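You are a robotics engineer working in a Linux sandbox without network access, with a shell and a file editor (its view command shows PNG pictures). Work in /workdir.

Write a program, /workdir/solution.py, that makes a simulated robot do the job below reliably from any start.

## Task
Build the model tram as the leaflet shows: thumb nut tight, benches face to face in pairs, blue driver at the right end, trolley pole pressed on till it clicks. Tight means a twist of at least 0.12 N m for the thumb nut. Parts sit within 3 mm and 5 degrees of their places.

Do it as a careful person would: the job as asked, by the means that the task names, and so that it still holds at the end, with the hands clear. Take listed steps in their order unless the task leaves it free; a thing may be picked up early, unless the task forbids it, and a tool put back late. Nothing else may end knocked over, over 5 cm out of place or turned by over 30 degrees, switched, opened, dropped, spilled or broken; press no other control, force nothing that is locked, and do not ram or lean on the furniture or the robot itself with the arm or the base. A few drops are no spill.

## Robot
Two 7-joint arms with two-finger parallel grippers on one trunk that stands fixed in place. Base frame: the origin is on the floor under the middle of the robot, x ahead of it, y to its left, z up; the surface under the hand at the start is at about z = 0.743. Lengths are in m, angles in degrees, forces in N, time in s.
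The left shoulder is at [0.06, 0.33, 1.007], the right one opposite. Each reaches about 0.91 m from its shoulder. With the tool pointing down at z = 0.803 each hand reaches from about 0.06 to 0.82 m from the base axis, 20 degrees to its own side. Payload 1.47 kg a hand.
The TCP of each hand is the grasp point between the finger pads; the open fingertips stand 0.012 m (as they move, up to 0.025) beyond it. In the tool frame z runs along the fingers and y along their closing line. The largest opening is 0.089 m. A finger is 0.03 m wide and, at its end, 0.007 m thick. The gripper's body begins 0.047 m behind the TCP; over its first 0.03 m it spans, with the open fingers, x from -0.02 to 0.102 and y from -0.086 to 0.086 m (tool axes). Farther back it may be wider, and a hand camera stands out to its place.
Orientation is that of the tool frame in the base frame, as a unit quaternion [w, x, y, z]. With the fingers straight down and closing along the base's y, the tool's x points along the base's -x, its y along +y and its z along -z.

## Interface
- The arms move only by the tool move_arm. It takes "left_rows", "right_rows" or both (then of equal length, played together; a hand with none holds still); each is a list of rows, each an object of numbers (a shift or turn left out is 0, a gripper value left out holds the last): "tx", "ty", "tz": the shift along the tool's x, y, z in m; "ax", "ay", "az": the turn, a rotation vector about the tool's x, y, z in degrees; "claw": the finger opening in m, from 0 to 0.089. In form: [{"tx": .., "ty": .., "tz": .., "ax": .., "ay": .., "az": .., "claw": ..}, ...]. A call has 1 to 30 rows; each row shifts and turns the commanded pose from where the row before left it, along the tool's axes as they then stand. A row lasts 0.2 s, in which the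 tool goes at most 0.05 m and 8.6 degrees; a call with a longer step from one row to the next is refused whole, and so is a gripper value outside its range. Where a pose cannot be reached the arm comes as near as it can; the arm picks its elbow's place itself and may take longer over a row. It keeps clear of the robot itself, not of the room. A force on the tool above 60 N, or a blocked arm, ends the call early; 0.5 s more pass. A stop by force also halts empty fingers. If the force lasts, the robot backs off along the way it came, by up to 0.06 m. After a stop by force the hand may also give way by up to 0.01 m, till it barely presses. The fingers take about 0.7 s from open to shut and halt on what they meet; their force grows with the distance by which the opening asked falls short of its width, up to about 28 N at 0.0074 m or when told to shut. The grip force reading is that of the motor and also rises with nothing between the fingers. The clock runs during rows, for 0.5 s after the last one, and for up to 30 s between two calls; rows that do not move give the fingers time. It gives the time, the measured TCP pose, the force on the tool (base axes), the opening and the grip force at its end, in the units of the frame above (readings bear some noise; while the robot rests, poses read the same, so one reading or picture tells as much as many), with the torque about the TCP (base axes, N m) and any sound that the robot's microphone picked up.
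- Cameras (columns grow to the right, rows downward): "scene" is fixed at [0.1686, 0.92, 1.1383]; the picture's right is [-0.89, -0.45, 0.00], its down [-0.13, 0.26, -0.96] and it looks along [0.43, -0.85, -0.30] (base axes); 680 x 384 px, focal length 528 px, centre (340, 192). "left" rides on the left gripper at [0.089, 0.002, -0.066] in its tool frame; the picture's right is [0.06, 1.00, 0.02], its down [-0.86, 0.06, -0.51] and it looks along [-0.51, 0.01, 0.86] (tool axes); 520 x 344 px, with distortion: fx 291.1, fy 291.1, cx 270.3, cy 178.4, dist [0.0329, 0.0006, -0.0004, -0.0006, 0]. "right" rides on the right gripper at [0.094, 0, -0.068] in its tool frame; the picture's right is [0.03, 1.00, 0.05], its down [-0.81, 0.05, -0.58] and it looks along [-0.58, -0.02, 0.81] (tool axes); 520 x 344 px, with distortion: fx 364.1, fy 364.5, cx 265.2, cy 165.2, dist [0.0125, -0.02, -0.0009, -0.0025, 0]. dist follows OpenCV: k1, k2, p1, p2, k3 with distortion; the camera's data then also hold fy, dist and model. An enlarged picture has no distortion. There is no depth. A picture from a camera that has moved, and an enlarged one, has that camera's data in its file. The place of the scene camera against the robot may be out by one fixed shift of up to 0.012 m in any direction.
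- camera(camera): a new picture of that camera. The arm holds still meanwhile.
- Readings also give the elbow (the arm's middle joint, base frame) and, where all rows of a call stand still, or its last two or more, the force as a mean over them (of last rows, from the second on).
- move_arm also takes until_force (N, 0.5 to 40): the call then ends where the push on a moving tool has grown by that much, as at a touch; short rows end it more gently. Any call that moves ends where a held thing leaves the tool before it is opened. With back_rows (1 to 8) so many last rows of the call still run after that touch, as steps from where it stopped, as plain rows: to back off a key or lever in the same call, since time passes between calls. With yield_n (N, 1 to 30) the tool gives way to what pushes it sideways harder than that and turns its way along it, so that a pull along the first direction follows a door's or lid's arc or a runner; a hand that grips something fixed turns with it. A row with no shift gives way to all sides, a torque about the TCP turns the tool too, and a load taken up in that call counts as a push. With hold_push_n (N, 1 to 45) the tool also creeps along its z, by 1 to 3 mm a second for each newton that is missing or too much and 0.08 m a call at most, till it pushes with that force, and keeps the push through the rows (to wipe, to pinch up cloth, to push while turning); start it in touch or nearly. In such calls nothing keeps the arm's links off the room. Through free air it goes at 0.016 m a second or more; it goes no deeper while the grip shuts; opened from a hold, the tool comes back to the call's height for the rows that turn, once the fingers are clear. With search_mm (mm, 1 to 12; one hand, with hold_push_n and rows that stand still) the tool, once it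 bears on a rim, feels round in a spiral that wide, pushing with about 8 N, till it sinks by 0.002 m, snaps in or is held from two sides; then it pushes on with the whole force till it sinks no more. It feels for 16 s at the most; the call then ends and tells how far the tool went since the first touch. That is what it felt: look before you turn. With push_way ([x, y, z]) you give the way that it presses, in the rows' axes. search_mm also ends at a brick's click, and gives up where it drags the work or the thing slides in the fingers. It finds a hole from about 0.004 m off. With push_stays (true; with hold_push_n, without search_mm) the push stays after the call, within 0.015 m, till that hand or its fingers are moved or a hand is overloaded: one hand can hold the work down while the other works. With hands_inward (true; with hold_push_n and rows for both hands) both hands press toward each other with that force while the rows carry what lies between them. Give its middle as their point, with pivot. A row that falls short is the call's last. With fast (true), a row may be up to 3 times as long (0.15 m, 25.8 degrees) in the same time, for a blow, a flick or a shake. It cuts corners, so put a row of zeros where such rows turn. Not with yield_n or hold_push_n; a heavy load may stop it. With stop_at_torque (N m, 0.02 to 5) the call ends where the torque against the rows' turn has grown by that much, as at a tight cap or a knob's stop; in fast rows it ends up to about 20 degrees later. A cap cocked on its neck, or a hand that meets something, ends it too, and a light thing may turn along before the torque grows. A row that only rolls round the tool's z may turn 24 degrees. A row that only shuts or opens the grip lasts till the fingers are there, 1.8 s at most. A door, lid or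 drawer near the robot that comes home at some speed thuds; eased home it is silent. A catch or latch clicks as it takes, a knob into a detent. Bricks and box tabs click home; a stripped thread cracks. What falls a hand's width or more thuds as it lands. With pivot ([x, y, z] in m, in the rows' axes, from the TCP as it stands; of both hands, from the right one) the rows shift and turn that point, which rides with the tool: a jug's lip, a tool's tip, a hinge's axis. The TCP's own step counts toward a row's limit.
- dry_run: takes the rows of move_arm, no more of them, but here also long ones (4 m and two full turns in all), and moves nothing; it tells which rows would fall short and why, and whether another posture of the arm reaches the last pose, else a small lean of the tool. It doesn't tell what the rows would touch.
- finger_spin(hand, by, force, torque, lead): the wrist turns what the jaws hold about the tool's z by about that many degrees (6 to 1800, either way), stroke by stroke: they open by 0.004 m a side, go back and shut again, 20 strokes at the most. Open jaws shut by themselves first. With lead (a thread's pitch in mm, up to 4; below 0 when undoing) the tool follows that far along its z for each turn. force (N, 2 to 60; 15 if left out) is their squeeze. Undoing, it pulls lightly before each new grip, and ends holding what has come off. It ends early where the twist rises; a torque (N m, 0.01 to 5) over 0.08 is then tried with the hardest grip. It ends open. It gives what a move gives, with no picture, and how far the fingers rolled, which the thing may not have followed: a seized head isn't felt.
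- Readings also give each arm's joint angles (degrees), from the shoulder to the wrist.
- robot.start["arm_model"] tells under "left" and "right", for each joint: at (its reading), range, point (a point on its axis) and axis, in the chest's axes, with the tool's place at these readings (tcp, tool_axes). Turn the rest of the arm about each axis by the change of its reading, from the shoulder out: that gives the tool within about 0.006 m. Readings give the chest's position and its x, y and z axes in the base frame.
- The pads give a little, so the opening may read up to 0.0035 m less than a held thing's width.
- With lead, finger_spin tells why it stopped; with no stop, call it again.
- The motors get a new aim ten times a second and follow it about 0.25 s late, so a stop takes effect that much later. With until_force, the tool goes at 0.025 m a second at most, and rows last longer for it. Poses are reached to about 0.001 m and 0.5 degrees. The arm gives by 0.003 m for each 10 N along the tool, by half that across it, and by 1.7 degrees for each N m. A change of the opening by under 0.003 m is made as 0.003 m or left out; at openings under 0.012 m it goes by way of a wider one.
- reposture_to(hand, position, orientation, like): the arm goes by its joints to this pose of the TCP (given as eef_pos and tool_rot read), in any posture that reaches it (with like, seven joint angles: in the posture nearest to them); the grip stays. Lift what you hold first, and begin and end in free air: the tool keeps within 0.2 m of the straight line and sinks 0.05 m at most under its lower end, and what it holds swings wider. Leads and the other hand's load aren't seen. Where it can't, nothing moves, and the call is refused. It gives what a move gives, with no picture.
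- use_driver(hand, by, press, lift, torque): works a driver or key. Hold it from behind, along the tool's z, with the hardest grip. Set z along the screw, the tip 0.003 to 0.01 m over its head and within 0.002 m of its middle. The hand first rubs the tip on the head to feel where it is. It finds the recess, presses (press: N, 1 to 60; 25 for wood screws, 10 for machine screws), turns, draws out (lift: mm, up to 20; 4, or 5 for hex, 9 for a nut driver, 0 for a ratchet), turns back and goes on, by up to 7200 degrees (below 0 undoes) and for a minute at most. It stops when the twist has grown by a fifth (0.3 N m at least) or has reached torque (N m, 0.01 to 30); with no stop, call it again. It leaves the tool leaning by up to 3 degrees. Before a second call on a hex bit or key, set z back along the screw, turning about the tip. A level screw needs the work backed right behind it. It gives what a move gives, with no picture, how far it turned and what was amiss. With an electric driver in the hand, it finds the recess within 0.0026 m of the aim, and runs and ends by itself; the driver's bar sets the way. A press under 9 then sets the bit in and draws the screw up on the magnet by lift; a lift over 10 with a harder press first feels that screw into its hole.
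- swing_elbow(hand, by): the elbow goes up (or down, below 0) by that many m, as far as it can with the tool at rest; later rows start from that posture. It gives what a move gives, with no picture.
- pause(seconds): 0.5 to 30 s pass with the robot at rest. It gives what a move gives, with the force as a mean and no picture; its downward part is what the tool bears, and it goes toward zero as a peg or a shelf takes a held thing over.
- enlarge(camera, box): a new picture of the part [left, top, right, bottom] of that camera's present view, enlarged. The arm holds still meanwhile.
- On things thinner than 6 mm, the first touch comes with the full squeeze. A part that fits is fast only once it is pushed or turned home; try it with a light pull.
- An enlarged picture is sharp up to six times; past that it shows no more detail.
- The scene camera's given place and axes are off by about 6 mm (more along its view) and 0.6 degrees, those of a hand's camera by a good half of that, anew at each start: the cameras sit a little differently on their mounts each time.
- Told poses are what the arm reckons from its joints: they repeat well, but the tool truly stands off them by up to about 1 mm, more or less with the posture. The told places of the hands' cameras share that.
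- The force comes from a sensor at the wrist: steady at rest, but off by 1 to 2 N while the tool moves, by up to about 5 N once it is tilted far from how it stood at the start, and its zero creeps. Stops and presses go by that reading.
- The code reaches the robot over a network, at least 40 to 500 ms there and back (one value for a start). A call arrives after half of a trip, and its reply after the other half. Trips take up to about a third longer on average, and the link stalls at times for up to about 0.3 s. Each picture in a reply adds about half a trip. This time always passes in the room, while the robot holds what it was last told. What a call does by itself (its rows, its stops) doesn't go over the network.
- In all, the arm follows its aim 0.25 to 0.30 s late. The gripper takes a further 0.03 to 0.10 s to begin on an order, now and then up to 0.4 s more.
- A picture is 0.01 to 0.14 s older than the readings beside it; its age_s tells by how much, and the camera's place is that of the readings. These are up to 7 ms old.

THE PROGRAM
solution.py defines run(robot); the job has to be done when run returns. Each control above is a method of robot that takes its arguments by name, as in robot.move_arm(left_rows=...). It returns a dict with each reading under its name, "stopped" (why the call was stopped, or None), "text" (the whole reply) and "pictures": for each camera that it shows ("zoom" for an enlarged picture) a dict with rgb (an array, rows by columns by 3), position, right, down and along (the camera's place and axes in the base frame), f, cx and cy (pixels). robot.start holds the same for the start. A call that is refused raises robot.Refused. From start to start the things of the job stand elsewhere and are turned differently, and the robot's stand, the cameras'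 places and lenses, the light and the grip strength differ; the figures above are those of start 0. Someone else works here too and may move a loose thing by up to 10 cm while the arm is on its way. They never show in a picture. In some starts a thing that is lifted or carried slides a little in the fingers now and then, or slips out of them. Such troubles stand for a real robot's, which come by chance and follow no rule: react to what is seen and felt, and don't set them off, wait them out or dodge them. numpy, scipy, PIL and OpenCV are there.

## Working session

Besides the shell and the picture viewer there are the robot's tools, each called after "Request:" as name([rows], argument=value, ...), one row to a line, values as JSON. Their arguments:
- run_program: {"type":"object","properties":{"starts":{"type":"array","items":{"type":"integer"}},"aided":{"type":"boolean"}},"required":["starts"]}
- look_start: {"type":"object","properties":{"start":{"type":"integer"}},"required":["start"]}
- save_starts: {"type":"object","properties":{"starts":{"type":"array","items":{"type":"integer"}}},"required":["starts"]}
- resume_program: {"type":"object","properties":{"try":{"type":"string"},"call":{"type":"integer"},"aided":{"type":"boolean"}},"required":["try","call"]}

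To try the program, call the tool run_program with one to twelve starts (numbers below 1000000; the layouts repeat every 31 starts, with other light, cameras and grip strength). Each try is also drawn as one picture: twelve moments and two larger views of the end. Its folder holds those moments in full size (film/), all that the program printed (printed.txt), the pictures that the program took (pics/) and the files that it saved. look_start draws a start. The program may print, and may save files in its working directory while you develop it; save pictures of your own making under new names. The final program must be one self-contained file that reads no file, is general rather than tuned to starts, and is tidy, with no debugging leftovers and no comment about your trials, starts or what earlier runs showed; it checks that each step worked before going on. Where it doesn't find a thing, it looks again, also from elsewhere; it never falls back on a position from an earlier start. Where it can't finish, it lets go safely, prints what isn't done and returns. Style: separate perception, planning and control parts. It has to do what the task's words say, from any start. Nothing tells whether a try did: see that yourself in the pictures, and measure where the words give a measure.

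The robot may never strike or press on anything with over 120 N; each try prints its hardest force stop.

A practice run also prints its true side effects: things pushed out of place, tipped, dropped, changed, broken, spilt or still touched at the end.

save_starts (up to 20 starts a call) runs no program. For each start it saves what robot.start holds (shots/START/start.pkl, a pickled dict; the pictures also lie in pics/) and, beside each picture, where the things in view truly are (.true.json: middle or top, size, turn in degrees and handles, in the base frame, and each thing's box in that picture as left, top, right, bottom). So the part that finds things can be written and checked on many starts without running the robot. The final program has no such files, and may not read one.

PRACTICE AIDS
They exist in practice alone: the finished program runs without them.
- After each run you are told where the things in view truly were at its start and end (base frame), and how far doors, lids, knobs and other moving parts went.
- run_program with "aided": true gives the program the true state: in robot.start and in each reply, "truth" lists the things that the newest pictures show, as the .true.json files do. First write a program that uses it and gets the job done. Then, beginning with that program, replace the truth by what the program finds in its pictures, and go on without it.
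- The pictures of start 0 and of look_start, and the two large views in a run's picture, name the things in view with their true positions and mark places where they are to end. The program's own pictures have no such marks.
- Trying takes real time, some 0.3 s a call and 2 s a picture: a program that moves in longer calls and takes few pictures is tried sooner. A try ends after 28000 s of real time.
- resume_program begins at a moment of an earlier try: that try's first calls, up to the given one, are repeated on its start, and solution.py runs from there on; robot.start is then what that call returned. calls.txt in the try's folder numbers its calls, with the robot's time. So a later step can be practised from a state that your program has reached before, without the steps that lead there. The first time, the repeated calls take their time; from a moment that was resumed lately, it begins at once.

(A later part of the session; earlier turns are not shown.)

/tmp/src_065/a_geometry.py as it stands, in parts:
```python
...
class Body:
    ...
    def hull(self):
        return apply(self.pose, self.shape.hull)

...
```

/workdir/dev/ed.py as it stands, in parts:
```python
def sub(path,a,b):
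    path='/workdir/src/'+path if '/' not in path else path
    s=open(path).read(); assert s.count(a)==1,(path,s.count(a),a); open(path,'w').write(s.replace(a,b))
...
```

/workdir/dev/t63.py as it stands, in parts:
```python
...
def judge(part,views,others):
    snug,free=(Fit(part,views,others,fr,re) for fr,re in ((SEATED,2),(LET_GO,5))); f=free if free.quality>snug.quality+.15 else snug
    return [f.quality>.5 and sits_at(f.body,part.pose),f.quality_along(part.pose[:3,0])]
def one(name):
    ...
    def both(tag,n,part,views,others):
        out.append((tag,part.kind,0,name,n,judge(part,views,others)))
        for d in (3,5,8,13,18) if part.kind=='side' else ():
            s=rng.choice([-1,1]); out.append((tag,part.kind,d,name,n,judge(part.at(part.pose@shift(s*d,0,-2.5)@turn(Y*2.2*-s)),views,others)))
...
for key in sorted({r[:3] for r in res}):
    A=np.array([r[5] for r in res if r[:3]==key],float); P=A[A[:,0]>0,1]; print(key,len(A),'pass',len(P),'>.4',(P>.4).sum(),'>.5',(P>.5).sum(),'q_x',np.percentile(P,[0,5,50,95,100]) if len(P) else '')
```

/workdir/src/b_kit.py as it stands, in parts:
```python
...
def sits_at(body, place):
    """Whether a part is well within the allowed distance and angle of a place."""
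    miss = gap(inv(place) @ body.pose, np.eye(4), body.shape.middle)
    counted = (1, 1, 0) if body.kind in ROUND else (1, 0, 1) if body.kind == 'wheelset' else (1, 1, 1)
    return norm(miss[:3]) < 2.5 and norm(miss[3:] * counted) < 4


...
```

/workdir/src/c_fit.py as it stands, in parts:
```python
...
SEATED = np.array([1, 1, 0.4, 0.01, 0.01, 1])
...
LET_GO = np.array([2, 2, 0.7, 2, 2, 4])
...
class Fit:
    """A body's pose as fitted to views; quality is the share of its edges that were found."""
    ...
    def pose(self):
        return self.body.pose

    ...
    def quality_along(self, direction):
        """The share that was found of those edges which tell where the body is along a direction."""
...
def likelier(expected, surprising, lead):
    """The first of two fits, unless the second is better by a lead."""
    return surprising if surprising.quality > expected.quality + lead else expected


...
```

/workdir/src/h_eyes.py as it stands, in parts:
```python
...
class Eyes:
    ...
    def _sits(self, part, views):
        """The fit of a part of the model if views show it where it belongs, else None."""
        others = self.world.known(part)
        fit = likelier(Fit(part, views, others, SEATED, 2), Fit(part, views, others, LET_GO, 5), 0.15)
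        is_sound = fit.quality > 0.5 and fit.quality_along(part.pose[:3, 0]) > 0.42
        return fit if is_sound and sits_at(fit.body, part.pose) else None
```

```bash
cd /workdir && dev/lg.sh 068_start198 812 842 'reposture' 330; cd dev; RAW=1 python3 rv.py 068_start198 812-850; sed -n 95,198p ../src/g_control.py
```

```text
[815 1282s] fit check_load side q=0.76 n=331 [0.15 0.33 0.02 0.12 -0.01 0.08]
[815 1282s] fit check_load side q=0.78 n=320 [3.18 0.29 1.05 0.13 1.39 0.14]
[815 1282s] fit line_up floor q=0.80 n=348 [-0.17 0.19 0. 0. -0. -0.05]
[818 1288s] fit check_load side q=0.70 n=312 [1.18 -0.41 0.06 -0.03 -0.11 0.1 ]
[818 1288s] fit check_load side q=0.75 n=326 [4.87 -0.42 5.51 -0.3 3.14 0.18]
[818 1288s] fit line_up floor q=0.80 n=375 [0.01 -0.29 -0.09 0. -0. 0.01]
[820 1292s] felt True 3.66 above goal; xy [0.7 -0.79] F [-0.7 0.1 1.4]
[821 1298s] slipped in: F [-0.4 1.2 4. ] at [-0.06 -1.12 3.83]
[822 1299s] felt True 7.42 above goal; xy [0.17 0.53] F [1.2 0.6 1. ]
[822 1299s] HEIGHT far side 2.43 F [1.2 0.6 1. ] T [-0.11 0.01 0.03] off [-0.08 -0.29 2.43]
[824 1301s] HEIGHT far side 10.93 F [0.4 0.2 0.5] T [-0.03 0.07 0. ] off [-0. -0.58 10.93]
[826 1305s] felt True 4.92 above goal; xy [0.26 -0.81] F [0.2 0.6 1.3]
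[826 1305s] HEIGHT far side 4.91 F [0.2 0.6 1.3] T [-0.04 0.04 0.01] off [-0.06 3. 4.91]
[827 1306s] RIM far side [-0. 0. -0.09]
[828 1306s] fit check_load side q=0.76 n=305 [1.16 0.22 0.05 -0.24 -0.13 -0.02]
[828 1306s] fit check_load side q=0.75 n=328 [1.91 0.21 1.95 -0.37 0.53 -0. ]
[828 1306s] fit line_up floor q=0.74 n=370 [-0.44 0.08 0.04 -0. -0. 0.07]
[830 1309s] felt True 2.13 above goal; xy [0. 0.2] F [-0.4 0.8 0.9]
[832 1317s] slipped in: F [-1.2 1.2 4.6] at [0.28 -1.69 2.35]
[833 1318s] felt True 6.84 above goal; xy [-1.19 0.32] F [-0.5 1.2 2.7]
[833 1318s] HEIGHT far side 1.84 F [-0.5 1.2 2.7] T [-0.17 0.1 -0.03] off [0.03 -1.39 1.84]
[835 1319s] fit check_load side q=0.85 n=298 [0.06 -0.18 -0.01 -0.09 0.29 0.11]
[835 1319s] fit check_load side q=0.86 n=286 [5.24 -0.2 2.72 -0.18 5.88 0.27]
[835 1319s] fit line_up floor q=0.77 n=388 [-1.3 -1.3 -0.04 -0. -0. 0.13]
[837 1323s] felt True 1.61 above goal; xy [0.47 -0.33] F [-0.4 0.3 1.2]
[838 1328s] < move_arm heard: thud, thud, thud, thud | stops so far: 1, the hardest at 60 N | stopped in row 23 (left hand): the force on the tool passed its limit at 60 N (the readings are from after the stop); the commanded pose is now the measured one
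[838 1328s] SETBACK the side slipped out of the fingers 1
        for first in range(0, len(rows), 30):
            self._read(self.robot.move_arm(**{f'{self.side}_rows': rows[first:first + 30]}, **options))
            if self.stopped:
                self.aim, self.offset = self.pose, np.zeros(6)
                return False
        return True

    def follow(self, poses, stride=49.0):
        """Goes through poses in free air; if it ends off the last one with nothing in its way, it makes up for that."""
        for way, leeway in ((poses, 6), (poses[-1:], 8)):
            rows, self.aim = rows_through(self.aim, way, stride) + [{}], poses[-1]
            finished = self.play(rows)
            self.check_grip()
            if not finished:
                raise Setback(f'the {self.side} arm was stopped: {self.stopped}')
            miss, is_touching = gap(self.pose, self.aim), norm(self.force) > 10
            if norm(miss[:3]) < (8 if is_touching else leeway) and norm(miss[3:]) < 3:
                return
            self.aim = self.pose
            if is_touching:
                break
        raise Setback(f'the {self.side} arm fell short')

    def can_follow(self, poses):
        some = [poses[k] for k in np.unique(np.linspace(0, len(poses) - 1, 28).round().astype(int))]
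        reply = self.robot.dry_run(**{f'{self.side}_rows': rows_through(self.aim, some, 2000, 180)})
        return 'every row is in reach' in reply['text']

    def settle(self, goal, tries=3):
        """Goes to a near goal, and learns from a few tries how far the arm stands off its aim there."""
        offsets = [gap(self.aim, self.pose)]
        for _ in range(tries):
            aim = nudge(goal, np.mean(offsets, 0))
            self.follow([shift(z=3) @ aim, aim, aim], 10)
            offsets.append(gap(self.aim, self.pose))
        self.offset = np.mean(offsets, 0)

    def feel(self, goal, stride, force=4.0):
        """Goes straight toward a near goal, and tells whether it touched something on the way."""
        aim = nudge(goal, self.offset)
        rows, self.aim = rows_through(self.aim, [aim], stride), aim
        finished = self.play(rows, until_force=force)
        self.check_grip()
        return not finished

    def press_till_click(self, forces):
        """Pushes along the tool with one force after the other till a click is heard, and eases off."""
        for force in forces:
            if not self.clicked:
                self.play([{}] * 15, hold_push_n=force)
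        self.play([{}] * 15, hold_push_n=1)
        self.aim, self.offset = self.pose, np.zeros(6)

    def bear_down(self, force, rows, **options):
        """Runs rows while pushing straight down."""
        self.play(rows, hold_push_n=force, push_way=(-self.pose[2, :3]).tolist(), **options)
        self.aim, self.offset = self.pose, np.zeros(6)

    def travel(self, poses, table):
        """Follows a route leg by leg; on long ways the elbow drifts to a side, and is put back up in between."""
        done = 0
        while done < len(poses):
            is_askew = self._is_askew(table)
            if is_askew and done:
                self._straighten()
            count = 1 if is_askew and not done else int(np.clip((table.wall_gap(self.elbow) - 90) / 13, 3, 15))
            self.follow(poses[done:done + count], 25 if self.load else 49)
            done += count

    def _is_askew(self, table):
        way, elbow = unit(Posture(self.pose, self.side).wrist - shoulder(self.side)), self.elbow - shoulder(self.side)
        hinge = unit(np.cross(Z, way))
        outward = SIDES[self.side] * heading((elbow @ np.cross(way, hinge), elbow @ hinge))
        return abs(self.joints[2]) > 40 or not -25 < outward < (6 if table.wall_gap(self.elbow) < 135 else 25)

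    def _straighten(self):
        goal = within_reach(shift(z=70) @ self.aim, self.side)
        posture, like = Posture(goal, self.side), self.joints * (0, 1, 0, 1, 0, 1, 0)
        if abs(self.roll + wrap(posture.roll - self.roll)) > 168:
            return
        like[[0, 4, 6]] = SIDES[self.side] * np.array([-heading(posture.wrist - shoulder(self.side)),
                                                       posture.twist, posture.roll])
        with contextlib.suppress(self.robot.Refused):
            self._read(self.robot.reposture_to(
                hand=self.side, position=(goal[:3, 3] / 1000).tolist(), like=like.tolist(),
                orientation=np.roll(Rotation.from_matrix(goal[:3, :3]).as_quat(), 1).tolist()))
            self.aim = self.pose if self.stopped else goal

    def twist(self, angle, rate, **options):
        """Rolls the tool about its own axis, and tells whether it got all the way."""
        self.aim, count = self.aim @ turn(Z * angle), int(abs(angle) / rate) + 1
        return self.play([{'az': angle / count}] * count, **options)

    def set_opening(self, opening):
        self.play([{'claw': float(np.clip(opening, 0, WIDEST)) / 1000}])

    def open_wide(self):
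        if self.opening < WIDEST - 4:
            self.set_opening(WIDEST)

    def holds(self):
        """Whether the fingers stand at the width of what they should hold."""
        return max(0.5, self.width - 3.5) < self.opening < self.width + 2
```

View /workdir/dev/v/a.png

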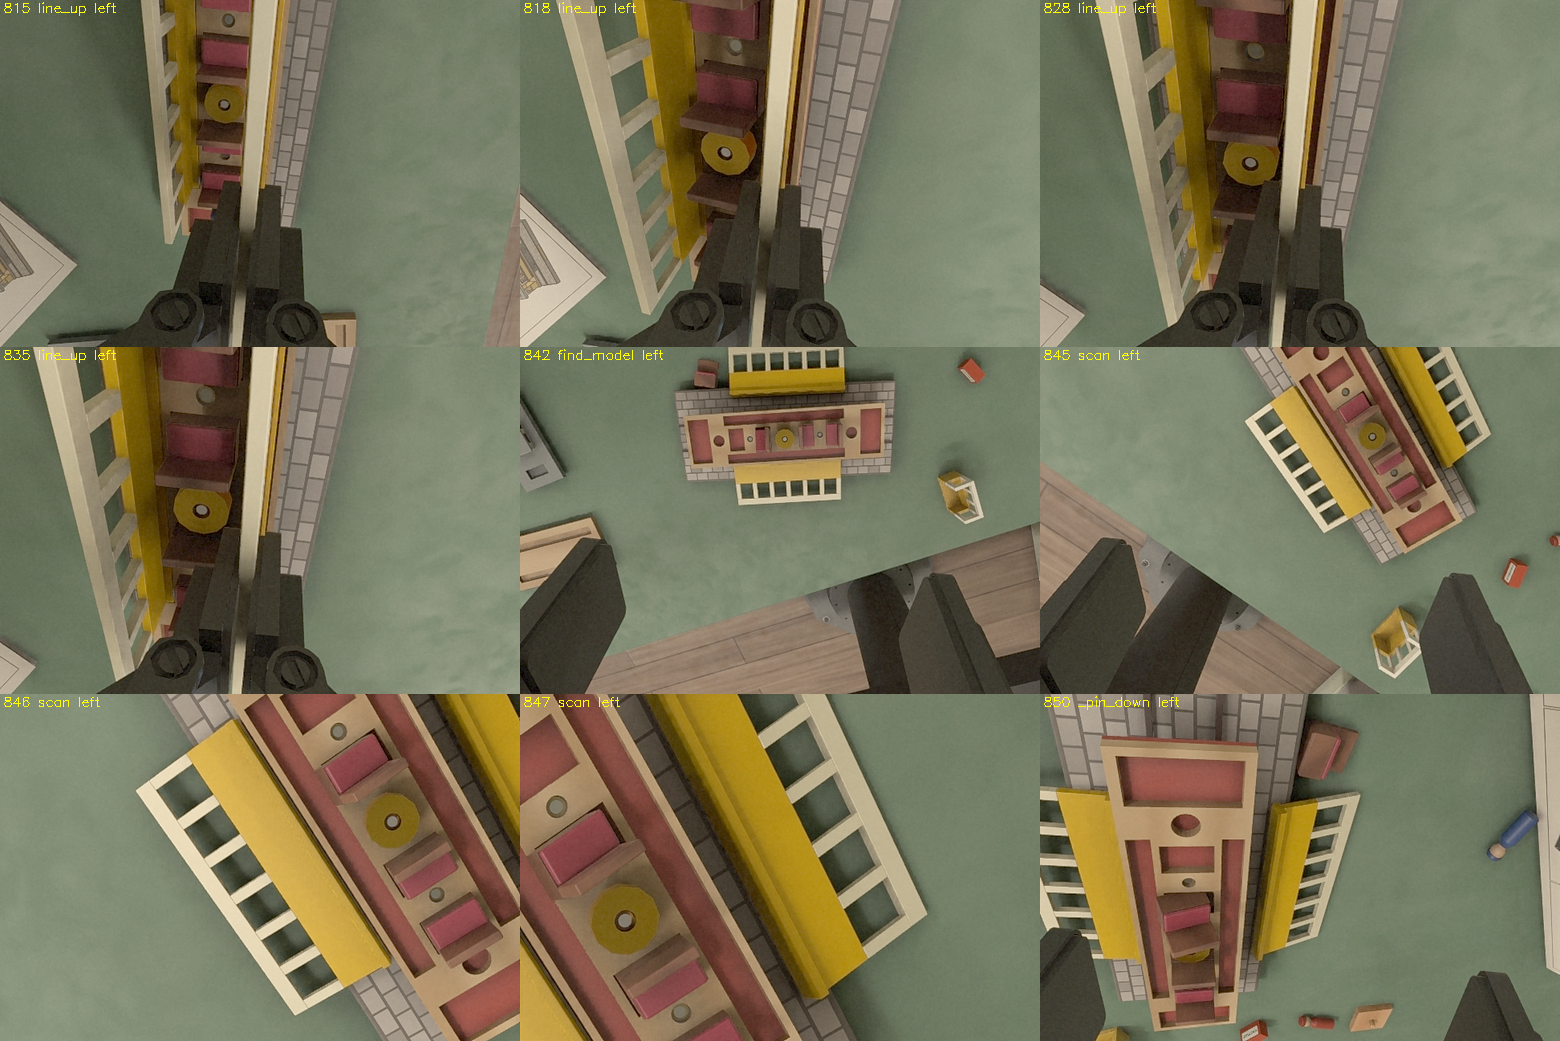

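```bash
cd /workdir && cp /tmp/src_065/b_kit.py /tmp/src_065/i_hands.py src/ && cd dev && export OMP_NUM_THREADS=1 OPENBLAS_NUM_THREADS=1; python3 - <<'EOF'
s=open('t63.py').read()
s=s.replace("    return [f.quality>.5 and sits_at(f.body,part.pose),f.quality_along(part.pose[:3,0])]","""    rise=lambda f:np.abs(f.body.hull-part.hull)[:,2].max()
    w=Fit(part,views,others,np.array([3,3,2,2,2,4]),6)
    return [f.quality>.5 and sits_at(f.body,part.pose) and f.quality_along(part.pose[:3,0])>.42,rise(free),free.quality-snug.quality,rise(w),w.quality-snug.quality]""")
s=s.replace("(3,5,8,13,18)","(1.5,3,5)")
s=s[:s.index("    A=np.array([r[5]")]+"""    A=np.array([r[5] for r in res if r[:3]==key],float); P=A[A[:,0]>0]; pc=lambda c:np.percentile(P[:,c],[5,50,95,100])
    print(key,len(A),'pass',len(P),*(('free',pc(1).round(1),'wide',pc(3).round(1),pc(4),'flag',((P[:,3]>3.5)&(P[:,4]>.04)).sum()) if len(P) else ()))
"""
open('t64.py','w').write(s)
EOF
time python3 t64.py 060 064
```

```text
('inspect', 'bench', 0) 100 pass 100 free [0.3 1.4 3.1 3.7] wide [0.3 1.5 3.7 5.1] [-0.    0.01  0.09  0.13] flag 5
('inspect', 'box', 0) 56 pass 55 free [0.1 0.6 1.5 2.6] wide [0.1 0.6 2.  3.1] [-0.    0.01  0.03  0.22] flag 0
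('inspect', 'cab', 0) 49 pass 48 free [0.2 0.8 2.1 2.2] wide [0.2 0.9 2.2 2.4] [0.   0.03 0.05 0.07] flag 0
('inspect', 'driver', 0) 25 pass 25 free [0.1 0.7 2.2 2.7] wide [0.1 0.7 2.5 3.2] [-0.01  0.    0.02  0.03] flag 0
('inspect', 'passenger', 0) 25 pass 25 free [0.2 0.5 2.3 2.4] wide [0.2 0.5 2.5 2.8] [-0.01  0.    0.02  0.02] flag 0
('inspect', 'pole', 0) 23 pass 23 free [0.4 0.9 2.5 3. ] wide [0.4 0.9 2.9 4. ] [-0.    0.02  0.05  0.06] flag 1
('inspect', 'roof', 0) 30 pass 30 free [0.2 0.6 1.3 1.7] wide [0.2 0.6 1.4 1.9] [-0.    0.    0.01  0.01] flag 0
('inspect', 'side', 0) 50 pass 50 free [0.2 0.9 1.7 3.4] wide [0.3 0.9 1.8 4.3] [-0.01  0.    0.03  0.06] flag 1
('inspect', 'side', 1.5) 50 pass 45 free [3.  3.9 5.1 5.4] wide [3.3 4.3 5.7 5.9] [0.   0.07 0.12 0.15] flag 30
('inspect', 'side', 3) 50 pass 42 free [2.9 4.1 4.9 5.3] wide [3.1 4.3 5.5 5.7] [-0.01  0.07  0.15  0.18] flag 28
('inspect', 'side', 5) 50 pass 0
('seated', 'bench', 0) 96 pass 96 free [0.2 0.6 1.6 1.9] wide [0.2 0.8 1.8 5.7] [-0.    0.01  0.07  0.12] flag 0
('seated', 'box', 0) 46 pass 46 free [0.9 1.2 1.7 1.8] wide [1.  1.3 2.  2.1] [0.   0.01 0.02 0.02] flag 0
('seated', 'cab', 0) 48 pass 48 free [0.4 0.7 1.1 1.2] wide [0.4 0.8 1.2 1.3] [0.01 0.04 0.06 0.1 ] flag 0
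('seated', 'driver', 0) 24 pass 24 free [0.3 0.5 0.8 1. ] wide [0.4 0.8 1.2 1.7] [-0.01  0.    0.01  0.02] flag 0
('seated', 'floor', 0) 24 pass 24 free [0.3 0.7 1.3 1.6] wide [0.4 0.8 1.5 1.7] [-0.    0.    0.01  0.01] flag 0
('seated', 'passenger', 0) 24 pass 24 free [0.1 0.5 1.  1.1] wide [0.1 0.8 1.9 2. ] [-0.01  0.01  0.02  0.03] flag 0
('seated', 'pole', 0) 23 pass 23 free [0.7 1.2 1.8 2.2] wide [1.  1.9 2.5 2.6] [-0.01  0.01  0.04  0.05] flag 0
('seated', 'roof', 0) 23 pass 23 free [0.2 0.7 1.5 1.9] wide [0.3 0.8 3.  3.8] [-0.02  0.01  0.02  0.05] flag 1
('seated', 'side', 0) 48 pass 48 free [0.2 0.8 1.9 3.4] wide [0.4 1.  2.3 2.5] [-0.02  0.01  0.08  0.17] flag 0
('seated', 'side', 1.5) 48 pass 36 free [0.7 2.3 4.5 4.6] wide [1.1 3.8 5.5 7.2] [-0.06  0.02  0.08  0.18] flag 5
('seated', 'side', 3) 48 pass 34 free [0.9 2.3 4.5 4.6] wide [1.3 3.8 5.9 7.1] [-0.07  0.01  0.13  0.16] flag 8
('seated', 'side', 5) 48 pass 21 free [0.9 2.1 3.3 4.7] wide [1.7 4.3 6.1 7.1] [-0.08  0.    0.11  0.15] flag 6
('seated', 'truck', 0) 24 pass 23 free [0.5 0.8 2.2 2.8] wide [0.5 0.9 3.4 5.5] [-0.09  0.    0.02  0.03] flag 0
('seated', 'wheelset', 0) 48 pass 48 free [0.3 0.7 1.3 2. ] wide [0.3 0.7 1.3 2. ] [-0.    0.    0.02  0.03] flag 0
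real	3m2.132s
user	5m35.228s
sys	0m9.455s
```

```bash
cd /workdir/dev && export OMP_NUM_THREADS=1 OPENBLAS_NUM_THREADS=1; python3 - <<'EOF'
s=open('t64.py').read()
s=s.replace("    w=Fit(part,views,others,np.array([3,3,2,2,2,4]),6)\n","").replace("rise(free),free.quality-snug.quality,rise(w),w.quality-snug.quality]","abs(free.pose[2,0])*np.ptp(part.shape.hull[:,0])]")
s=s[:s.index("    print(key")]+"    print(key,len(A),'pass',len(P),*((pc(1).round(1),'flag',(P[:,1]>2.6).sum()) if len(P) else ()))\n"
open('t64.py','w').write(s.replace("(1.5,3,5)","(1.5,3)"))
EOF
time python3 t64.py 060 064
```

```text
('inspect', 'bench', 0) 100 pass 100 [0.  0.1 0.6 0.7] flag 0
('inspect', 'box', 0) 56 pass 55 [0.  0.1 0.3 0.8] flag 0
('inspect', 'cab', 0) 49 pass 48 [0.  0.2 0.3 0.4] flag 0
('inspect', 'driver', 0) 25 pass 25 [0.  0.1 0.3 1. ] flag 0
('inspect', 'passenger', 0) 25 pass 25 [0.  0.1 0.2 0.3] flag 0
('inspect', 'pole', 0) 23 pass 23 [0.3 1.  2.4 2.6] flag 1
('inspect', 'roof', 0) 30 pass 30 [0.  0.3 1.2 1.4] flag 0
('inspect', 'side', 0) 50 pass 50 [0.  0.6 1.9 2.7] flag 1
('inspect', 'side', 1.5) 50 pass 47 [0.  0.6 1.9 3.4] flag 2
('inspect', 'side', 3) 50 pass 41 [0.1 0.6 1.9 3.5] flag 1
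('seated', 'bench', 0) 96 pass 96 [0.  0.1 1.2 1.6] flag 0
('seated', 'box', 0) 46 pass 46 [0.  0.1 0.1 0.2] flag 0
('seated', 'cab', 0) 48 pass 48 [0.1 0.3 0.4 0.4] flag 0
('seated', 'driver', 0) 24 pass 24 [0.  0.  0.1 0.1] flag 0
('seated', 'floor', 0) 24 pass 24 [0.1 0.5 1.1 1.2] flag 0
('seated', 'passenger', 0) 24 pass 24 [0.  0.  0.1 0.2] flag 0
('seated', 'pole', 0) 23 pass 23 [0.  0.7 1.5 2.1] flag 0
('seated', 'roof', 0) 23 pass 23 [0.  0.4 1.5 3.3] flag 1
('seated', 'side', 0) 48 pass 48 [0.  0.7 2.9 5.5] flag 4
('seated', 'side', 1.5) 48 pass 40 [ 0.4  2.4  8.  11.6] flag 20
('seated', 'side', 3) 48 pass 33 [ 0.3  2.1  7.5 11.7] flag 13
('seated', 'truck', 0) 24 pass 23 [0.2 0.5 1.2 1.6] flag 0
('seated', 'wheelset', 0) 48 pass 48 [0.  0.2 0.6 0.8] flag 0
real	1m54.611s
user	3m33.416s
sys	0m7.398s
```

```bash
cd /workdir/dev && cat > /tmp/e.py <<'EOF'
from ed import *
sub('h_eyes.py',"""        fit = likelier(Fit(part, views, others, SEATED, 2), Fit(part, views, others, LET_GO, 5), 0.15)
        is_sound = fit.quality > 0.5 and fit.quality_along(part.pose[:3, 0]) > 0.42
        return fit if is_sound and sits_at(fit.body, part.pose) else None
""","""        snug, free = Fit(part, views, others, SEATED, 2), Fit(part, views, others, LET_GO, 5)
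        fit = likelier(snug, free, 0.15)
        is_sound = fit.quality > 0.5 and fit.quality_along(part.pose[:3, 0]) > 0.42
        is_level = abs(free.pose[2, 0]) * part.shape.high[0] < 1.5
        return fit if is_sound and is_level and sits_at(fit.body, part.pose) else None
""")
EOF
python3 - < /tmp/e.py; cd ..; diff -r /tmp/src_065 src | grep -v pycache | head -90; python3 dev/build.py dev/log.py
```

```text
diff -r /tmp/src_065/c_fit.py src/c_fit.py
79a80,85
> def rarity(directions):
>     """Weights that keep the few edges across a slender thing from being outvoted by the many along it."""
>     shares = ((directions @ directions.T) ** 2).sum(1) / max(len(directions), 1)
>     return np.clip(0.2 / shares, 1, 15)
> 
> 
123c129
<         self.weight = np.where(painted, 1.0, 0.5)[good]
---
>         self.weight = np.where(painted, 1.0, 0.5)[good] * rarity(self.across[good])
234a241,253
> 
>     def quality_along(self, direction):
>         """The share that was found of those edges which tell where the body is along a direction."""
>         found, expected = 0.0, 1e-9
>         for t in self.traces:
>             telling = t.weight * (t.pixel * t.slopes(self.pose, self.body.middle)[:, :3] @ direction) ** 2
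>             found, expected = found + telling @ t.support(self.pose), expected + telling.sum()
>         return found / expected
> 
> 
> def likelier(expected, surprising, lead):
>     """The first of two fits, unless the second is better by a lead."""
>     return surprising if surprising.quality > expected.quality + lead else expected
diff -r /tmp/src_065/h_eyes.py src/h_eyes.py
186,187c186,188
<         fit = Fit(body, views, self.world.known(body), freedom, reach)
<         paints, _ = Evidence(views[-1], self.world.known(body)).rate(fit.body)
---
>         others = self.world.known(body)
>         fit = likelier(Fit(body, views, others, freedom, 2), Fit(body, views, others, freedom, reach), 0.04)
>         paints, _ = Evidence(views[-1], others).rate(fit.body)
241,243c242
<         steady = Fit(held, views, others, freedom, 2, axes)
<         slid = Fit(held, views, others, SLIDING, 10, axes)
<         best = slid if slid.quality > steady.quality + 0.08 else steady
---
>         best = likelier(Fit(held, views, others, freedom, 2, axes), Fit(held, views, others, SLIDING, 10, axes), 0.08)
345,348c344,349
<         snug, free = (Fit(part, views, self.world.known(part), freedom, reach)
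<                       for freedom, reach in ((SEATED, 2), (LET_GO, 5)))
<         fit = free if free.quality > snug.quality + 0.15 else snug
<         return fit if fit.quality > 0.5 and sits_at(fit.body, part.pose) else None
---
>         others = self.world.known(part)
>         snug, free = Fit(part, views, others, SEATED, 2), Fit(part, views, others, LET_GO, 5)
>         fit = likelier(snug, free, 0.15)
>         is_sound = fit.quality > 0.5 and fit.quality_along(part.pose[:3, 0]) > 0.42
>         is_level = abs(free.pose[2, 0]) * part.shape.high[0] < 1.5
>         return fit if is_sound and is_level and sits_at(fit.body, part.pose) else None
diff -r /tmp/src_065/j_job.py src/j_job.py
55,56c55,57
<         unsure = [self.hands.put_away(self.rig.use(arm.side), len(setbacks) > 2)
<                   for arm in self.rig.arms.values() if arm.load]
---
>         laden = [arm for arm in self.rig.arms.values() if arm.load]
>         scenes = [point for _, point in lost] + [arm.carried.middle for arm in laden]
>         unsure = [self.hands.put_away(self.rig.use(arm.side), len(setbacks) > 2) for arm in laden]
64c65
<             if any(norm((point - world.model['plinth'].middle)[:2]) < 220 for _, point in lost):
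---
>             if any(norm((point - world.model['plinth'].middle)[:2]) < 220 for point in scenes):
3414 lines
```

Request:
run_program(starts=[198,201,202,203,204,205,206,207,208,209], aided=true)

```text
start 198: the program ran to its end; ended at 1656 s after 1035 calls; force stops 0; side effects: none; picture: runs/069_start198/film.png
truly, at the start (base frame, m): cobbled plinth middle [0.686, 0.079, 0.769], turned 46.0 degrees; wheelset middle [0.65, 0.568, 0.748], turned -168.0 degrees; wheelset middle [0.533, -0.181, 0.748], turned -125.0 degrees; tram truck middle [0.635, 0.294, 0.75], turned 6.0 degrees; tram floor middle [0.493, 0.127, 0.741], turned -93.0 degrees; tram bench middle [0.48, -0.243, 0.751], turned -39.0 degrees; tram bench middle [0.571, -0.157, 0.751], turned -58.0 degrees; tram bench middle [0.624, -0.405, 0.751], turned 17.0 degrees; tram bench middle [0.6, -0.114, 0.751], turned 142.0 degrees; driver figure middle [0.565, -0.336, 0.757], turned 21.0 degrees; passenger figure middle [0.538, -0.415, 0.757], turned -22.0 degrees; tram side middle [0.571, 0.433, 0.769], turned -93.0 degrees; tram side middle [0.615, 0.431, 0.769], turned 87.0 degrees; tram cab middle [0.512, -0.109, 0.765], turned -85.0 degrees; tram cab middle [0.518, -0.307, 0.765], turned 1.0 degrees; tram roof middle [0.798, 0.39, 0.752], turned 2.0 degrees
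truly, at the end (base frame, m): cobbled plinth middle [0.617, 0.078, 0.769], turned 77.0 degrees; wheelset middle [0.611, 0.047, 0.765], turned -104.0 degrees; wheelset middle [0.627, 0.108, 0.765], turned 76.0 degrees; tram truck middle [0.617, 0.078, 0.774], turned 76.0 degrees; tram floor middle [0.617, 0.078, 0.785], turned -104.0 degrees; tram bench middle [0.612, 0.055, 0.798], turned -104.0 degrees; tram bench middle [0.604, 0.026, 0.798], turned 76.0 degrees; tram bench middle [0.623, 0.101, 0.798], turned 76.0 degrees; tram bench middle [0.631, 0.13, 0.798], turned -104.0 degrees; driver figure middle [0.635, 0.149, 0.804], turned 127.0 degrees; passenger figure middle [0.599, 0.007, 0.804], turned -129.0 degrees; tram side middle [0.638, 0.073, 0.812], turned 76.0 degrees; tram side middle [0.597, 0.083, 0.812], turned -104.0 degrees; tram cab middle [0.641, 0.17, 0.812], turned 76.0 degrees; tram cab middle [0.594, -0.015, 0.812], turned -104.0 degrees; tram roof middle [0.617, 0.077, 0.849], turned 76.0 degrees
Setback: the bench is not where it was
The tram is built.

start 201: the program ran to its end; ended at 1930 s after 1191 calls; force stops 0; side effects: none; picture: runs/069_start201/film.png
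truly, at the start (base frame, m): cobbled plinth middle [0.602, -0.201, 0.769], turned -9.0 degrees; wheelset middle [0.682, -0.041, 0.748], turned 48.0 degrees; wheelset middle [0.536, 0.336, 0.748], turned 77.0 degrees; tram truck middle [0.426, 0.157, 0.75], turned -106.0 degrees; tram floor middle [0.41, -0.061, 0.741], turned 64.0 degrees; tram bench middle [0.735, -0.451, 0.751], turned 133.0 degrees; tram bench middle [0.398, -0.353, 0.751], turned -161.0 degrees; tram bench middle [0.373, -0.386, 0.751], turned 5.0 degrees; tram bench middle [0.543, -0.511, 0.751], turned -62.0 degrees; driver figure middle [0.459, -0.299, 0.757], turned -18.0 degrees; passenger figure middle [0.435, -0.22, 0.757], turned -144.0 degrees; tram side middle [0.579, 0.215, 0.769], turned -114.0 degrees; tram side middle [0.619, 0.197, 0.769], turned 66.0 degrees; tram cab middle [0.566, -0.331, 0.765], turned 140.0 degrees; tram cab middle [0.649, -0.526, 0.765], turned 106.0 degrees; tram roof middle [0.818, 0.117, 0.752], turned -19.0 degrees
truly, at the end (base frame, m): cobbled plinth middle [0.558, -0.039, 0.769], turned -99.0 degrees; wheelset middle [0.553, -0.07, 0.765], turned 81.0 degrees; wheelset middle [0.564, -0.007, 0.765], turned -99.0 degrees; tram truck middle [0.558, -0.038, 0.774], turned 81.0 degrees; tram floor middle [0.558, -0.038, 0.785], turned -99.0 degrees; tram bench middle [0.55, -0.091, 0.798], turned 81.0 degrees; tram bench middle [0.567, 0.015, 0.798], turned -99.0 degrees; tram bench middle [0.555, -0.062, 0.798], turned -99.0 degrees; tram bench middle [0.562, -0.014, 0.798], turned 81.0 degrees; driver figure middle [0.547, -0.112, 0.804], turned -124.0 degrees; passenger figure middle [0.57, 0.034, 0.804], turned -69.0 degrees; tram side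 middle [0.537, -0.034, 0.812], turned -99.0 degrees; tram side middle [0.579, -0.041, 0.812], turned 81.0 degrees; tram cab middle [0.573, 0.056, 0.812], turned 81.0 degrees; tram cab middle [0.544, -0.132, 0.812], turned -99.0 degrees; tram roof middle [0.559, -0.039, 0.849], turned 81.0 degrees
Setback: the nut slipped out of the fingers
Setback: the side slipped out of the fingers
Setback: the pole is not where it was
Setback: the pole slipped out of the fingers
Setback: the trolley pole points aside
The tram is built.

start 202: the program ran to its end; ended at 1821 s after 977 calls; force stops 0; side effects: none; picture: runs/069_start202/film.png
truly, at the start (base frame, m): cobbled plinth middle [0.647, 0.106, 0.775], turned 125.0 degrees; wheelset middle [0.399, 0.023, 0.754], turned 42.0 degrees; wheelset middle [0.373, 0.13, 0.754], turned 108.0 degrees; tram truck middle [0.385, 0.311, 0.756], turned -68.0 degrees; tram floor middle [0.474, 0.02, 0.747], turned 100.0 degrees; tram bench middle [0.544, -0.119, 0.757], turned -163.0 degrees; tram bench middle [0.513, -0.243, 0.757], turned -120.0 degrees; tram bench middle [0.496, -0.294, 0.757], turned 40.0 degrees; tram bench middle [0.49, -0.399, 0.757], turned -116.0 degrees; driver figure middle [0.386, -0.222, 0.763], turned -72.0 degrees; passenger figure middle [0.467, -0.209, 0.763], turned 178.0 degrees; tram side middle [0.538, 0.4, 0.775], turned -87.0 degrees; tram side middle [0.582, 0.402, 0.775], turned 93.0 degrees; tram cab middle [0.395, -0.075, 0.771], turned -7.0 degrees; tram cab middle [0.716, -0.123, 0.771], turned 17.0 degrees; tram roof middle [0.765, 0.503, 0.758], turned -72.0 degrees
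truly, at the end (base frame, m): cobbled plinth middle [0.614, 0.037, 0.775], turned 109.0 degrees; tram truck middle [0.615, 0.037, 0.78], turned 109.0 degrees; tram floor middle [0.615, 0.037, 0.791], turned 109.0 degrees; tram bench middle [0.622, 0.014, 0.804], turned -71.0 degrees; tram bench middle [0.632, -0.014, 0.804], turned 109.0 degrees; tram bench middle [0.597, 0.087, 0.804], turned -70.0 degrees; tram bench middle [0.607, 0.059, 0.804], turned 109.0 degrees; driver figure middle [0.59, 0.106, 0.809], turned 40.0 degrees; passenger figure middle [0.639, -0.033, 0.809], turned 96.0 degrees; tram side middle [0.634, 0.044, 0.818], turned 110.0 degrees; tram side middle [0.595, 0.03, 0.818], turned -70.0 degrees; tram cab middle [0.583, 0.126, 0.818], turned 110.0 degrees; tram cab middle [0.647, -0.053, 0.818], turned -70.0 degrees; tram roof middle [0.615, 0.037, 0.855], turned 110.0 degrees; destination box middle [0.583, 0.126, 0.856], turned 110.0 degrees; destination box middle [0.647, -0.052, 0.856], turned -71.0 degrees
Setback: the box is not where it was
Setback: the trolley pole points aside
The tram is built.

start 203: the program ran to its end; ended at 2433 s after 1212 calls; force stops 0; side effects: none; picture: runs/069_start203/film.png
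truly, at the start (base frame, m): cobbled plinth middle [0.605, 0.105, 0.771], turned -89.0 degrees; wheelset middle [0.544, 0.577, 0.75], turned 107.0 degrees; wheelset middle [0.456, -0.32, 0.75], turned -82.0 degrees; tram truck middle [0.392, 0.367, 0.752], turned 108.0 degrees; tram floor middle [0.424, 0.072, 0.743], turned -106.0 degrees; tram bench middle [0.495, -0.206, 0.754], turned -20.0 degrees; tram bench middle [0.461, -0.139, 0.754], turned -23.0 degrees; tram bench middle [0.62, 0.516, 0.754], turned 129.0 degrees; tram bench middle [0.406, -0.233, 0.754], turned 46.0 degrees; driver figure middle [0.462, -0.059, 0.759], turned 147.0 degrees; passenger figure middle [0.39, -0.082, 0.759], turned -122.0 degrees; tram side middle [0.482, 0.353, 0.771], turned -103.0 degrees; tram side middle [0.524, 0.343, 0.771], turned 77.0 degrees; tram cab middle [0.705, 0.089, 0.767], turned -115.0 degrees; tram cab middle [0.445, -0.258, 0.767], turned -4.0 degrees; tram roof middle [0.84, 0.343, 0.755], turned -177.0 degrees
truly, at the end (base frame, m): cobbled plinth middle [0.608, 0.102, 0.771], turned -90.0 degrees; wheelset middle [0.609, 0.134, 0.767], turned -90.0 degrees; tram truck middle [0.608, 0.102, 0.776], turned -90.0 degrees; tram floor middle [0.608, 0.102, 0.787], turned -90.0 degrees; tram bench middle [0.607, 0.078, 0.801], turned -90.0 degrees; tram bench middle [0.607, 0.125, 0.801], turned 90.0 degrees; tram bench middle [0.607, 0.155, 0.801], turned -90.0 degrees; tram bench middle [0.608, 0.048, 0.801], turned 90.0 degrees; driver figure middle [0.608, 0.028, 0.806], turned 55.0 degrees; passenger figure middle [0.607, 0.175, 0.806], turned -38.0 degrees; tram side middle [0.587, 0.102, 0.814], turned -90.0 degrees; tram side middle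 [0.629, 0.101, 0.814], turned 90.0 degrees; tram cab middle [0.607, 0.197, 0.814], turned 90.0 degrees; tram cab middle [0.607, 0.006, 0.814], turned -90.0 degrees; tram roof middle [0.608, 0.102, 0.852], turned 90.0 degrees; destination box middle [0.608, 0.196, 0.853], turned -90.0 degrees
Setback: the floor slipped out of the fingers
Setback: the floor is not where it was
Setback: the cab slipped out of the fingers
Setback: the left arm has no way to its goal
Setback: the box slipped out of the fingers
The tram is built.

start 204: the program ran to its end; ended at 1950 s after 978 calls; force stops 0; side effects: none; picture: runs/069_start204/film.png
truly, at the start (base frame, m): cobbled plinth middle [0.721, -0.012, 0.772], turned -110.0 degrees; wheelset middle [0.456, -0.457, 0.751], turned -142.0 degrees; wheelset middle [0.834, -0.409, 0.751], turned 167.0 degrees; tram truck middle [0.519, 0.103, 0.753], turned 166.0 degrees; tram floor middle [0.577, -0.088, 0.744], turned 90.0 degrees; tram bench middle [0.498, -0.312, 0.754], turned 171.0 degrees; tram bench middle [0.452, -0.166, 0.754], turned 96.0 degrees; tram bench middle [0.718, -0.259, 0.754], turned -161.0 degrees; tram bench middle [0.607, -0.567, 0.754], turned -33.0 degrees; driver figure middle [0.649, -0.229, 0.759], turned 107.0 degrees; passenger figure middle [0.515, -0.393, 0.759], turned 144.0 degrees; tram side middle [0.6, 0.213, 0.772], turned -93.0 degrees; tram side middle [0.644, 0.21, 0.772], turned 87.0 degrees; tram cab middle [0.727, -0.201, 0.768], turned -95.0 degrees; tram cab middle [0.897, -0.344, 0.768], turned 36.0 degrees; tram roof middle [0.734, 0.288, 0.755], turned -101.0 degrees
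truly, at the end (base frame, m): cobbled plinth middle [0.559, -0.104, 0.772], turned -97.0 degrees; wheelset middle [0.555, -0.136, 0.768], turned -96.0 degrees; tram truck middle [0.56, -0.105, 0.777], turned 83.0 degrees; tram floor middle [0.56, -0.104, 0.788], turned 84.0 degrees; tram bench middle [0.566, -0.051, 0.801], turned -96.0 degrees; tram bench middle [0.563, -0.081, 0.801], turned 83.0 degrees; tram bench middle [0.554, -0.158, 0.801], turned 84.0 degrees; tram bench middle [0.557, -0.128, 0.801], turned -96.0 degrees; driver figure middle [0.552, -0.177, 0.806], turned 4.0 degrees; passenger figure middle [0.568, -0.031, 0.806], turned -140.0 degrees; tram side middle [0.539, -0.102, 0.815], turned -96.0 degrees; tram side middle [0.581, -0.107, 0.815], turned 84.0 degrees; tram cab middle [0.55, -0.199, 0.815], turned -96.0 degrees; tram cab middle [0.571, -0.01, 0.815], turned 84.0 degrees; tram roof middle [0.56, -0.106, 0.852], turned 83.0 degrees; destination box middle [0.571, -0.012, 0.853], turned 83.0 degrees
The tram is built.

start 205: the program ran to its end; ended at 1687 s after 917 calls; force stops 0; side effects: none; picture: runs/069_start205/film.png
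truly, at the start (base frame, m): cobbled plinth middle [0.714, 0.104, 0.769], turned -89.0 degrees; wheelset middle [0.487, -0.142, 0.748], turned -26.0 degrees; wheelset middle [0.463, -0.036, 0.748], turned -174.0 degrees; tram truck middle [0.661, 0.31, 0.75], turned 106.0 degrees; tram floor middle [0.498, 0.142, 0.741], turned -87.0 degrees; tram bench middle [0.411, -0.038, 0.752], turned -98.0 degrees; tram bench middle [0.43, 0.594, 0.752], turned 30.0 degrees; tram bench middle [0.466, 0.354, 0.752], turned -96.0 degrees; tram bench middle [0.518, -0.333, 0.752], turned -48.0 degrees; driver figure middle [0.711, -0.051, 0.757], turned -94.0 degrees; passenger figure middle [0.526, -0.108, 0.757], turned -60.0 degrees; tram side middle [0.551, 0.458, 0.769], turned -87.0 degrees; tram side middle [0.595, 0.461, 0.769], turned 93.0 degrees; tram cab middle [0.593, -0.103, 0.765], turned 93.0 degrees; tram cab middle [0.413, 0.09, 0.765], turned -160.0 degrees; tram roof middle [0.785, 0.512, 0.753], turned -27.0 degrees
truly, at the end (base frame, m): cobbled plinth middle [0.622, 0.075, 0.769], turned -104.0 degrees; tram truck middle [0.622, 0.076, 0.774], turned -104.0 degrees; tram floor middle [0.623, 0.076, 0.785], turned -104.0 degrees; tram bench middle [0.629, 0.098, 0.799], turned 76.0 degrees; tram bench middle [0.617, 0.053, 0.799], turned -104.0 degrees; tram bench middle [0.636, 0.128, 0.799], turned -104.0 degrees; tram bench middle [0.61, 0.024, 0.799], turned 76.0 degrees; driver figure middle [0.604, 0.005, 0.804], turned 7.0 degrees; passenger figure middle [0.641, 0.147, 0.804], turned 31.0 degrees; tram side middle [0.602, 0.081, 0.812], turned -104.0 degrees; tram side middle [0.643, 0.07, 0.812], turned 76.0 degrees; tram cab middle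 [0.646, 0.168, 0.812], turned 76.0 degrees; tram cab middle [0.599, -0.017, 0.812], turned -104.0 degrees; tram roof middle [0.622, 0.076, 0.85], turned 76.0 degrees; destination box middle [0.599, -0.015, 0.851], turned -104.0 degrees; destination box middle [0.645, 0.167, 0.851], turned -104.0 degrees
The tram is built.

start 206: the program ran to its end; ended at 1708 s after 1031 calls; force stops 0; side effects: none; picture: runs/069_start206/film.png
truly, at the start (base frame, m): cobbled plinth middle [0.673, 0.034, 0.764], turned -77.0 degrees; wheelset middle [0.476, -0.351, 0.743], turned -172.0 degrees; wheelset middle [0.438, 0.583, 0.743], turned -161.0 degrees; tram truck middle [0.407, 0.326, 0.745], turned 159.0 degrees; tram floor middle [0.459, 0.148, 0.736], turned -80.0 degrees; tram bench middle [0.477, -0.101, 0.746], turned 30.0 degrees; tram bench middle [0.419, -0.227, 0.746], turned 3.0 degrees; tram bench middle [0.637, -0.19, 0.746], turned 88.0 degrees; tram bench middle [0.563, -0.247, 0.746], turned 176.0 degrees; driver figure middle [0.63, -0.369, 0.752], turned 159.0 degrees; passenger figure middle [0.54, -0.101, 0.752], turned 1.0 degrees; tram side middle [0.495, 0.396, 0.764], turned -79.0 degrees; tram side middle [0.538, 0.404, 0.764], turned 101.0 degrees; tram cab middle [0.468, -0.024, 0.76], turned -81.0 degrees; tram cab middle [0.578, -0.177, 0.76], turned -157.0 degrees; tram roof middle [0.728, 0.415, 0.747], turned 102.0 degrees
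truly, at the end (base frame, m): cobbled plinth middle [0.638, 0.06, 0.764], turned -108.0 degrees; tram truck middle [0.639, 0.06, 0.769], turned 72.0 degrees; tram floor middle [0.638, 0.059, 0.78], turned 71.0 degrees; tram bench middle [0.655, 0.111, 0.793], turned -109.0 degrees; tram bench middle [0.646, 0.082, 0.793], turned 71.0 degrees; tram bench middle [0.63, 0.037, 0.793], turned -109.0 degrees; tram bench middle [0.622, 0.009, 0.793], turned 71.0 degrees; driver figure middle [0.615, -0.01, 0.799], turned 53.0 degrees; passenger figure middle [0.662, 0.13, 0.799], turned 48.0 degrees; tram side middle [0.659, 0.053, 0.807], turned 71.0 degrees; tram side middle [0.619, 0.066, 0.807], turned -109.0 degrees; tram cab middle [0.608, -0.031, 0.807], turned -109.0 degrees; tram cab middle [0.669, 0.15, 0.807], turned 71.0 degrees; tram roof middle [0.639, 0.059, 0.844], turned -109.0 degrees; destination box middle [0.67, 0.148, 0.845], turned -108.0 degrees; destination box middle [0.609, -0.03, 0.845], turned -109.0 degrees
The tram is built.

start 207: the program ran to its end; ended at 1944 s after 1207 calls; force stops 0; side effects: none; picture: runs/069_start207/film.png
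truly, at the start (base frame, m): cobbled plinth middle [0.68, -0.065, 0.775], turned 8.0 degrees; wheelset middle [0.53, -0.18, 0.754], turned 143.0 degrees; wheelset middle [0.634, 0.445, 0.754], turned -37.0 degrees; tram truck middle [0.676, 0.096, 0.756], turned -159.0 degrees; tram floor middle [0.502, 0.088, 0.747], turned -104.0 degrees; tram bench middle [0.492, -0.34, 0.757], turned -25.0 degrees; tram bench middle [0.583, -0.391, 0.757], turned 81.0 degrees; tram bench middle [0.51, -0.255, 0.757], turned 158.0 degrees; tram bench middle [0.422, -0.221, 0.757], turned -46.0 degrees; driver figure middle [0.454, -0.153, 0.763], turned 22.0 degrees; passenger figure middle [0.744, -0.337, 0.763], turned -61.0 degrees; tram side middle [0.56, 0.325, 0.775], turned -103.0 degrees; tram side middle [0.603, 0.316, 0.775], turned 77.0 degrees; tram cab middle [0.432, 0.057, 0.771], turned -10.0 degrees; tram cab middle [0.458, -0.083, 0.771], turned -111.0 degrees; tram roof middle [0.824, 0.379, 0.758], turned -134.0 degrees
truly, at the end (base frame, m): cobbled plinth middle [0.619, 0.037, 0.775], turned 82.0 degrees; wheelset middle [0.615, 0.005, 0.771], turned 82.0 degrees; wheelset middle [0.624, 0.068, 0.771], turned 82.0 degrees; tram truck middle [0.619, 0.036, 0.78], turned -99.0 degrees; tram floor middle [0.619, 0.036, 0.791], turned -99.0 degrees; tram bench middle [0.627, 0.089, 0.804], turned -98.0 degrees; tram bench middle [0.612, -0.017, 0.804], turned 81.0 degrees; tram bench middle [0.616, 0.013, 0.804], turned -99.0 degrees; tram bench middle [0.623, 0.06, 0.804], turned 81.0 degrees; passenger figure middle [0.608, -0.036, 0.81], turned 108.0 degrees; tram side middle [0.641, 0.033, 0.818], turned 81.0 degrees; tram side middle [0.599, 0.04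, 0.818], turned -99.0 degrees; tram cab middle [0.634, 0.131, 0.818], turned 81.0 degrees; tram cab middle [0.605, -0.058, 0.818], turned -99.0 degrees; tram roof middle [0.62, 0.036, 0.855], turned -99.0 degrees; destination box middle [0.606, -0.056, 0.856], turned -98.0 degrees
Setback: the floor slipped out of the fingers
Setback: the cab slipped out of the fingers
Setback: the pole slipped out of the fingers
Setback: the trolley pole points aside
The tram is built.

start 208: the program ran to its end; ended at 1648 s after 1046 calls; force stops 0; side effects: none; picture: runs/069_start208/film.png
truly, at the start (base frame, m): cobbled plinth middle [0.611, -0.007, 0.774], turned -87.0 degrees; wheelset middle [0.435, -0.266, 0.753], turned 176.0 degrees; wheelset middle [0.517, -0.348, 0.753], turned 170.0 degrees; tram truck middle [0.463, 0.143, 0.755], turned -69.0 degrees; tram floor middle [0.459, -0.08, 0.746], turned -82.0 degrees; tram bench middle [0.586, -0.405, 0.757], turned 14.0 degrees; tram bench middle [0.673, 0.152, 0.757], turned -160.0 degrees; tram bench middle [0.429, -0.394, 0.757], turned -77.0 degrees; tram bench middle [0.63, 0.435, 0.757], turned 61.0 degrees; driver figure middle [0.518, -0.301, 0.762], turned -29.0 degrees; passenger figure middle [0.551, -0.199, 0.762], turned -79.0 degrees; tram side middle [0.627, 0.314, 0.774], turned -69.0 degrees; tram side middle [0.668, 0.33, 0.774], turned 111.0 degrees; tram cab middle [0.747, -0.261, 0.77], turned -20.0 degrees; tram cab middle [0.734, -0.09, 0.77], turned 81.0 degrees; tram roof middle [0.769, 0.089, 0.758], turned -95.0 degrees
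truly, at the end (base frame, m): cobbled plinth middle [0.608, -0.009, 0.774], turned -87.0 degrees; tram truck middle [0.608, -0.009, 0.779], turned -87.0 degrees; tram floor middle [0.608, -0.009, 0.79], turned -87.0 degrees; tram bench middle [0.611, -0.062, 0.804], turned 93.0 degrees; tram bench middle [0.605, 0.045, 0.804], turned -87.0 degrees; tram bench middle [0.607, 0.016, 0.804], turned 93.0 degrees; tram bench middle [0.609, -0.032, 0.804], turned -86.0 degrees; driver figure middle [0.613, -0.082, 0.809], turned -89.0 degrees; passenger figure middle [0.605, 0.066, 0.809], turned -21.0 degrees; tram side middle [0.587, -0.01, 0.817], turned -87.0 degrees; tram side middle [0.63, -0.008, 0.817], turned 93.0 degrees; tram cab middle [0.613, -0.104, 0.817], turned -87.0 degrees; tram cab middle [0.603, 0.086, 0.817], turned 93.0 degrees; tram roof middle [0.608, -0.01, 0.855], turned -87.0 degrees; destination box middle [0.602, 0.084, 0.856], turned 93.0 degrees; destination box middle [0.614, -0.103, 0.856], turned -87.0 degrees
Setback: the bench slipped out of the fingers
Setback: the pole slipped out of the fingers
The tram is built.

start 209: the program ran to its end; ended at 1562 s after 926 calls; force stops 0; side effects: none; picture: runs/069_start209/film.png
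truly, at the start (base frame, m): cobbled plinth middle [0.642, 0.007, 0.778], turned 50.0 degrees; wheelset middle [0.777, -0.311, 0.757], turned -128.0 degrees; wheelset middle [0.675, 0.51, 0.757], turned 169.0 degrees; tram truck middle [0.525, 0.616, 0.759], turned 150.0 degrees; tram floor middle [0.469, 0.041, 0.75], turned -93.0 degrees; tram bench middle [0.404, -0.115, 0.761], turned -94.0 degrees; tram bench middle [0.392, -0.171, 0.761], turned 94.0 degrees; tram bench middle [0.442, -0.256, 0.761], turned -78.0 degrees; tram bench middle [0.398, 0.062, 0.761], turned 78.0 degrees; driver figure middle [0.505, -0.412, 0.766], turned 117.0 degrees; passenger figure middle [0.408, -0.343, 0.766], turned 5.0 degrees; tram side middle [0.562, 0.398, 0.778], turned -121.0 degrees; tram side middle [0.6, 0.376, 0.778], turned 59.0 degrees; tram cab middle [0.442, -0.19, 0.774], turned -32.0 degrees; tram cab middle [0.669, -0.151, 0.774], turned -88.0 degrees; tram roof middle [0.798, 0.407, 0.762], turned -124.0 degrees
truly, at the end (base frame, m): cobbled plinth middle [0.578, -0.005, 0.778], turned 79.0 degrees; wheelset middle [0.573, -0.036, 0.774], turned -100.0 degrees; tram truck middle [0.579, -0.005, 0.783], turned 80.0 degrees; tram floor middle [0.579, -0.005, 0.794], turned -100.0 degrees; tram bench middle [0.575, -0.028, 0.808], turned -100.0 degrees; tram bench middle [0.588, 0.048, 0.808], turned -100.0 degrees; tram bench middle [0.583, 0.019, 0.808], turned 80.0 degrees; tram bench middle [0.57, -0.058, 0.808], turned 80.0 degrees; driver figure middle [0.592, 0.069, 0.813], turned -163.0 degrees; passenger figure middle [0.566, -0.077, 0.813], turned -97.0 degrees; tram side middle [0.6, -0.008, 0.821], turned 80.0 degrees; tram side middle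 [0.558, -0.001, 0.821], turned -100.0 degrees; tram cab middle [0.595, 0.089, 0.821], turned 80.0 degrees; tram cab middle [0.563, -0.099, 0.821], turned -100.0 degrees; tram roof middle [0.579, -0.005, 0.859], turned -100.0 degrees; destination box middle [0.595, 0.088, 0.86], turned 80.0 degrees
The tram is built.
```

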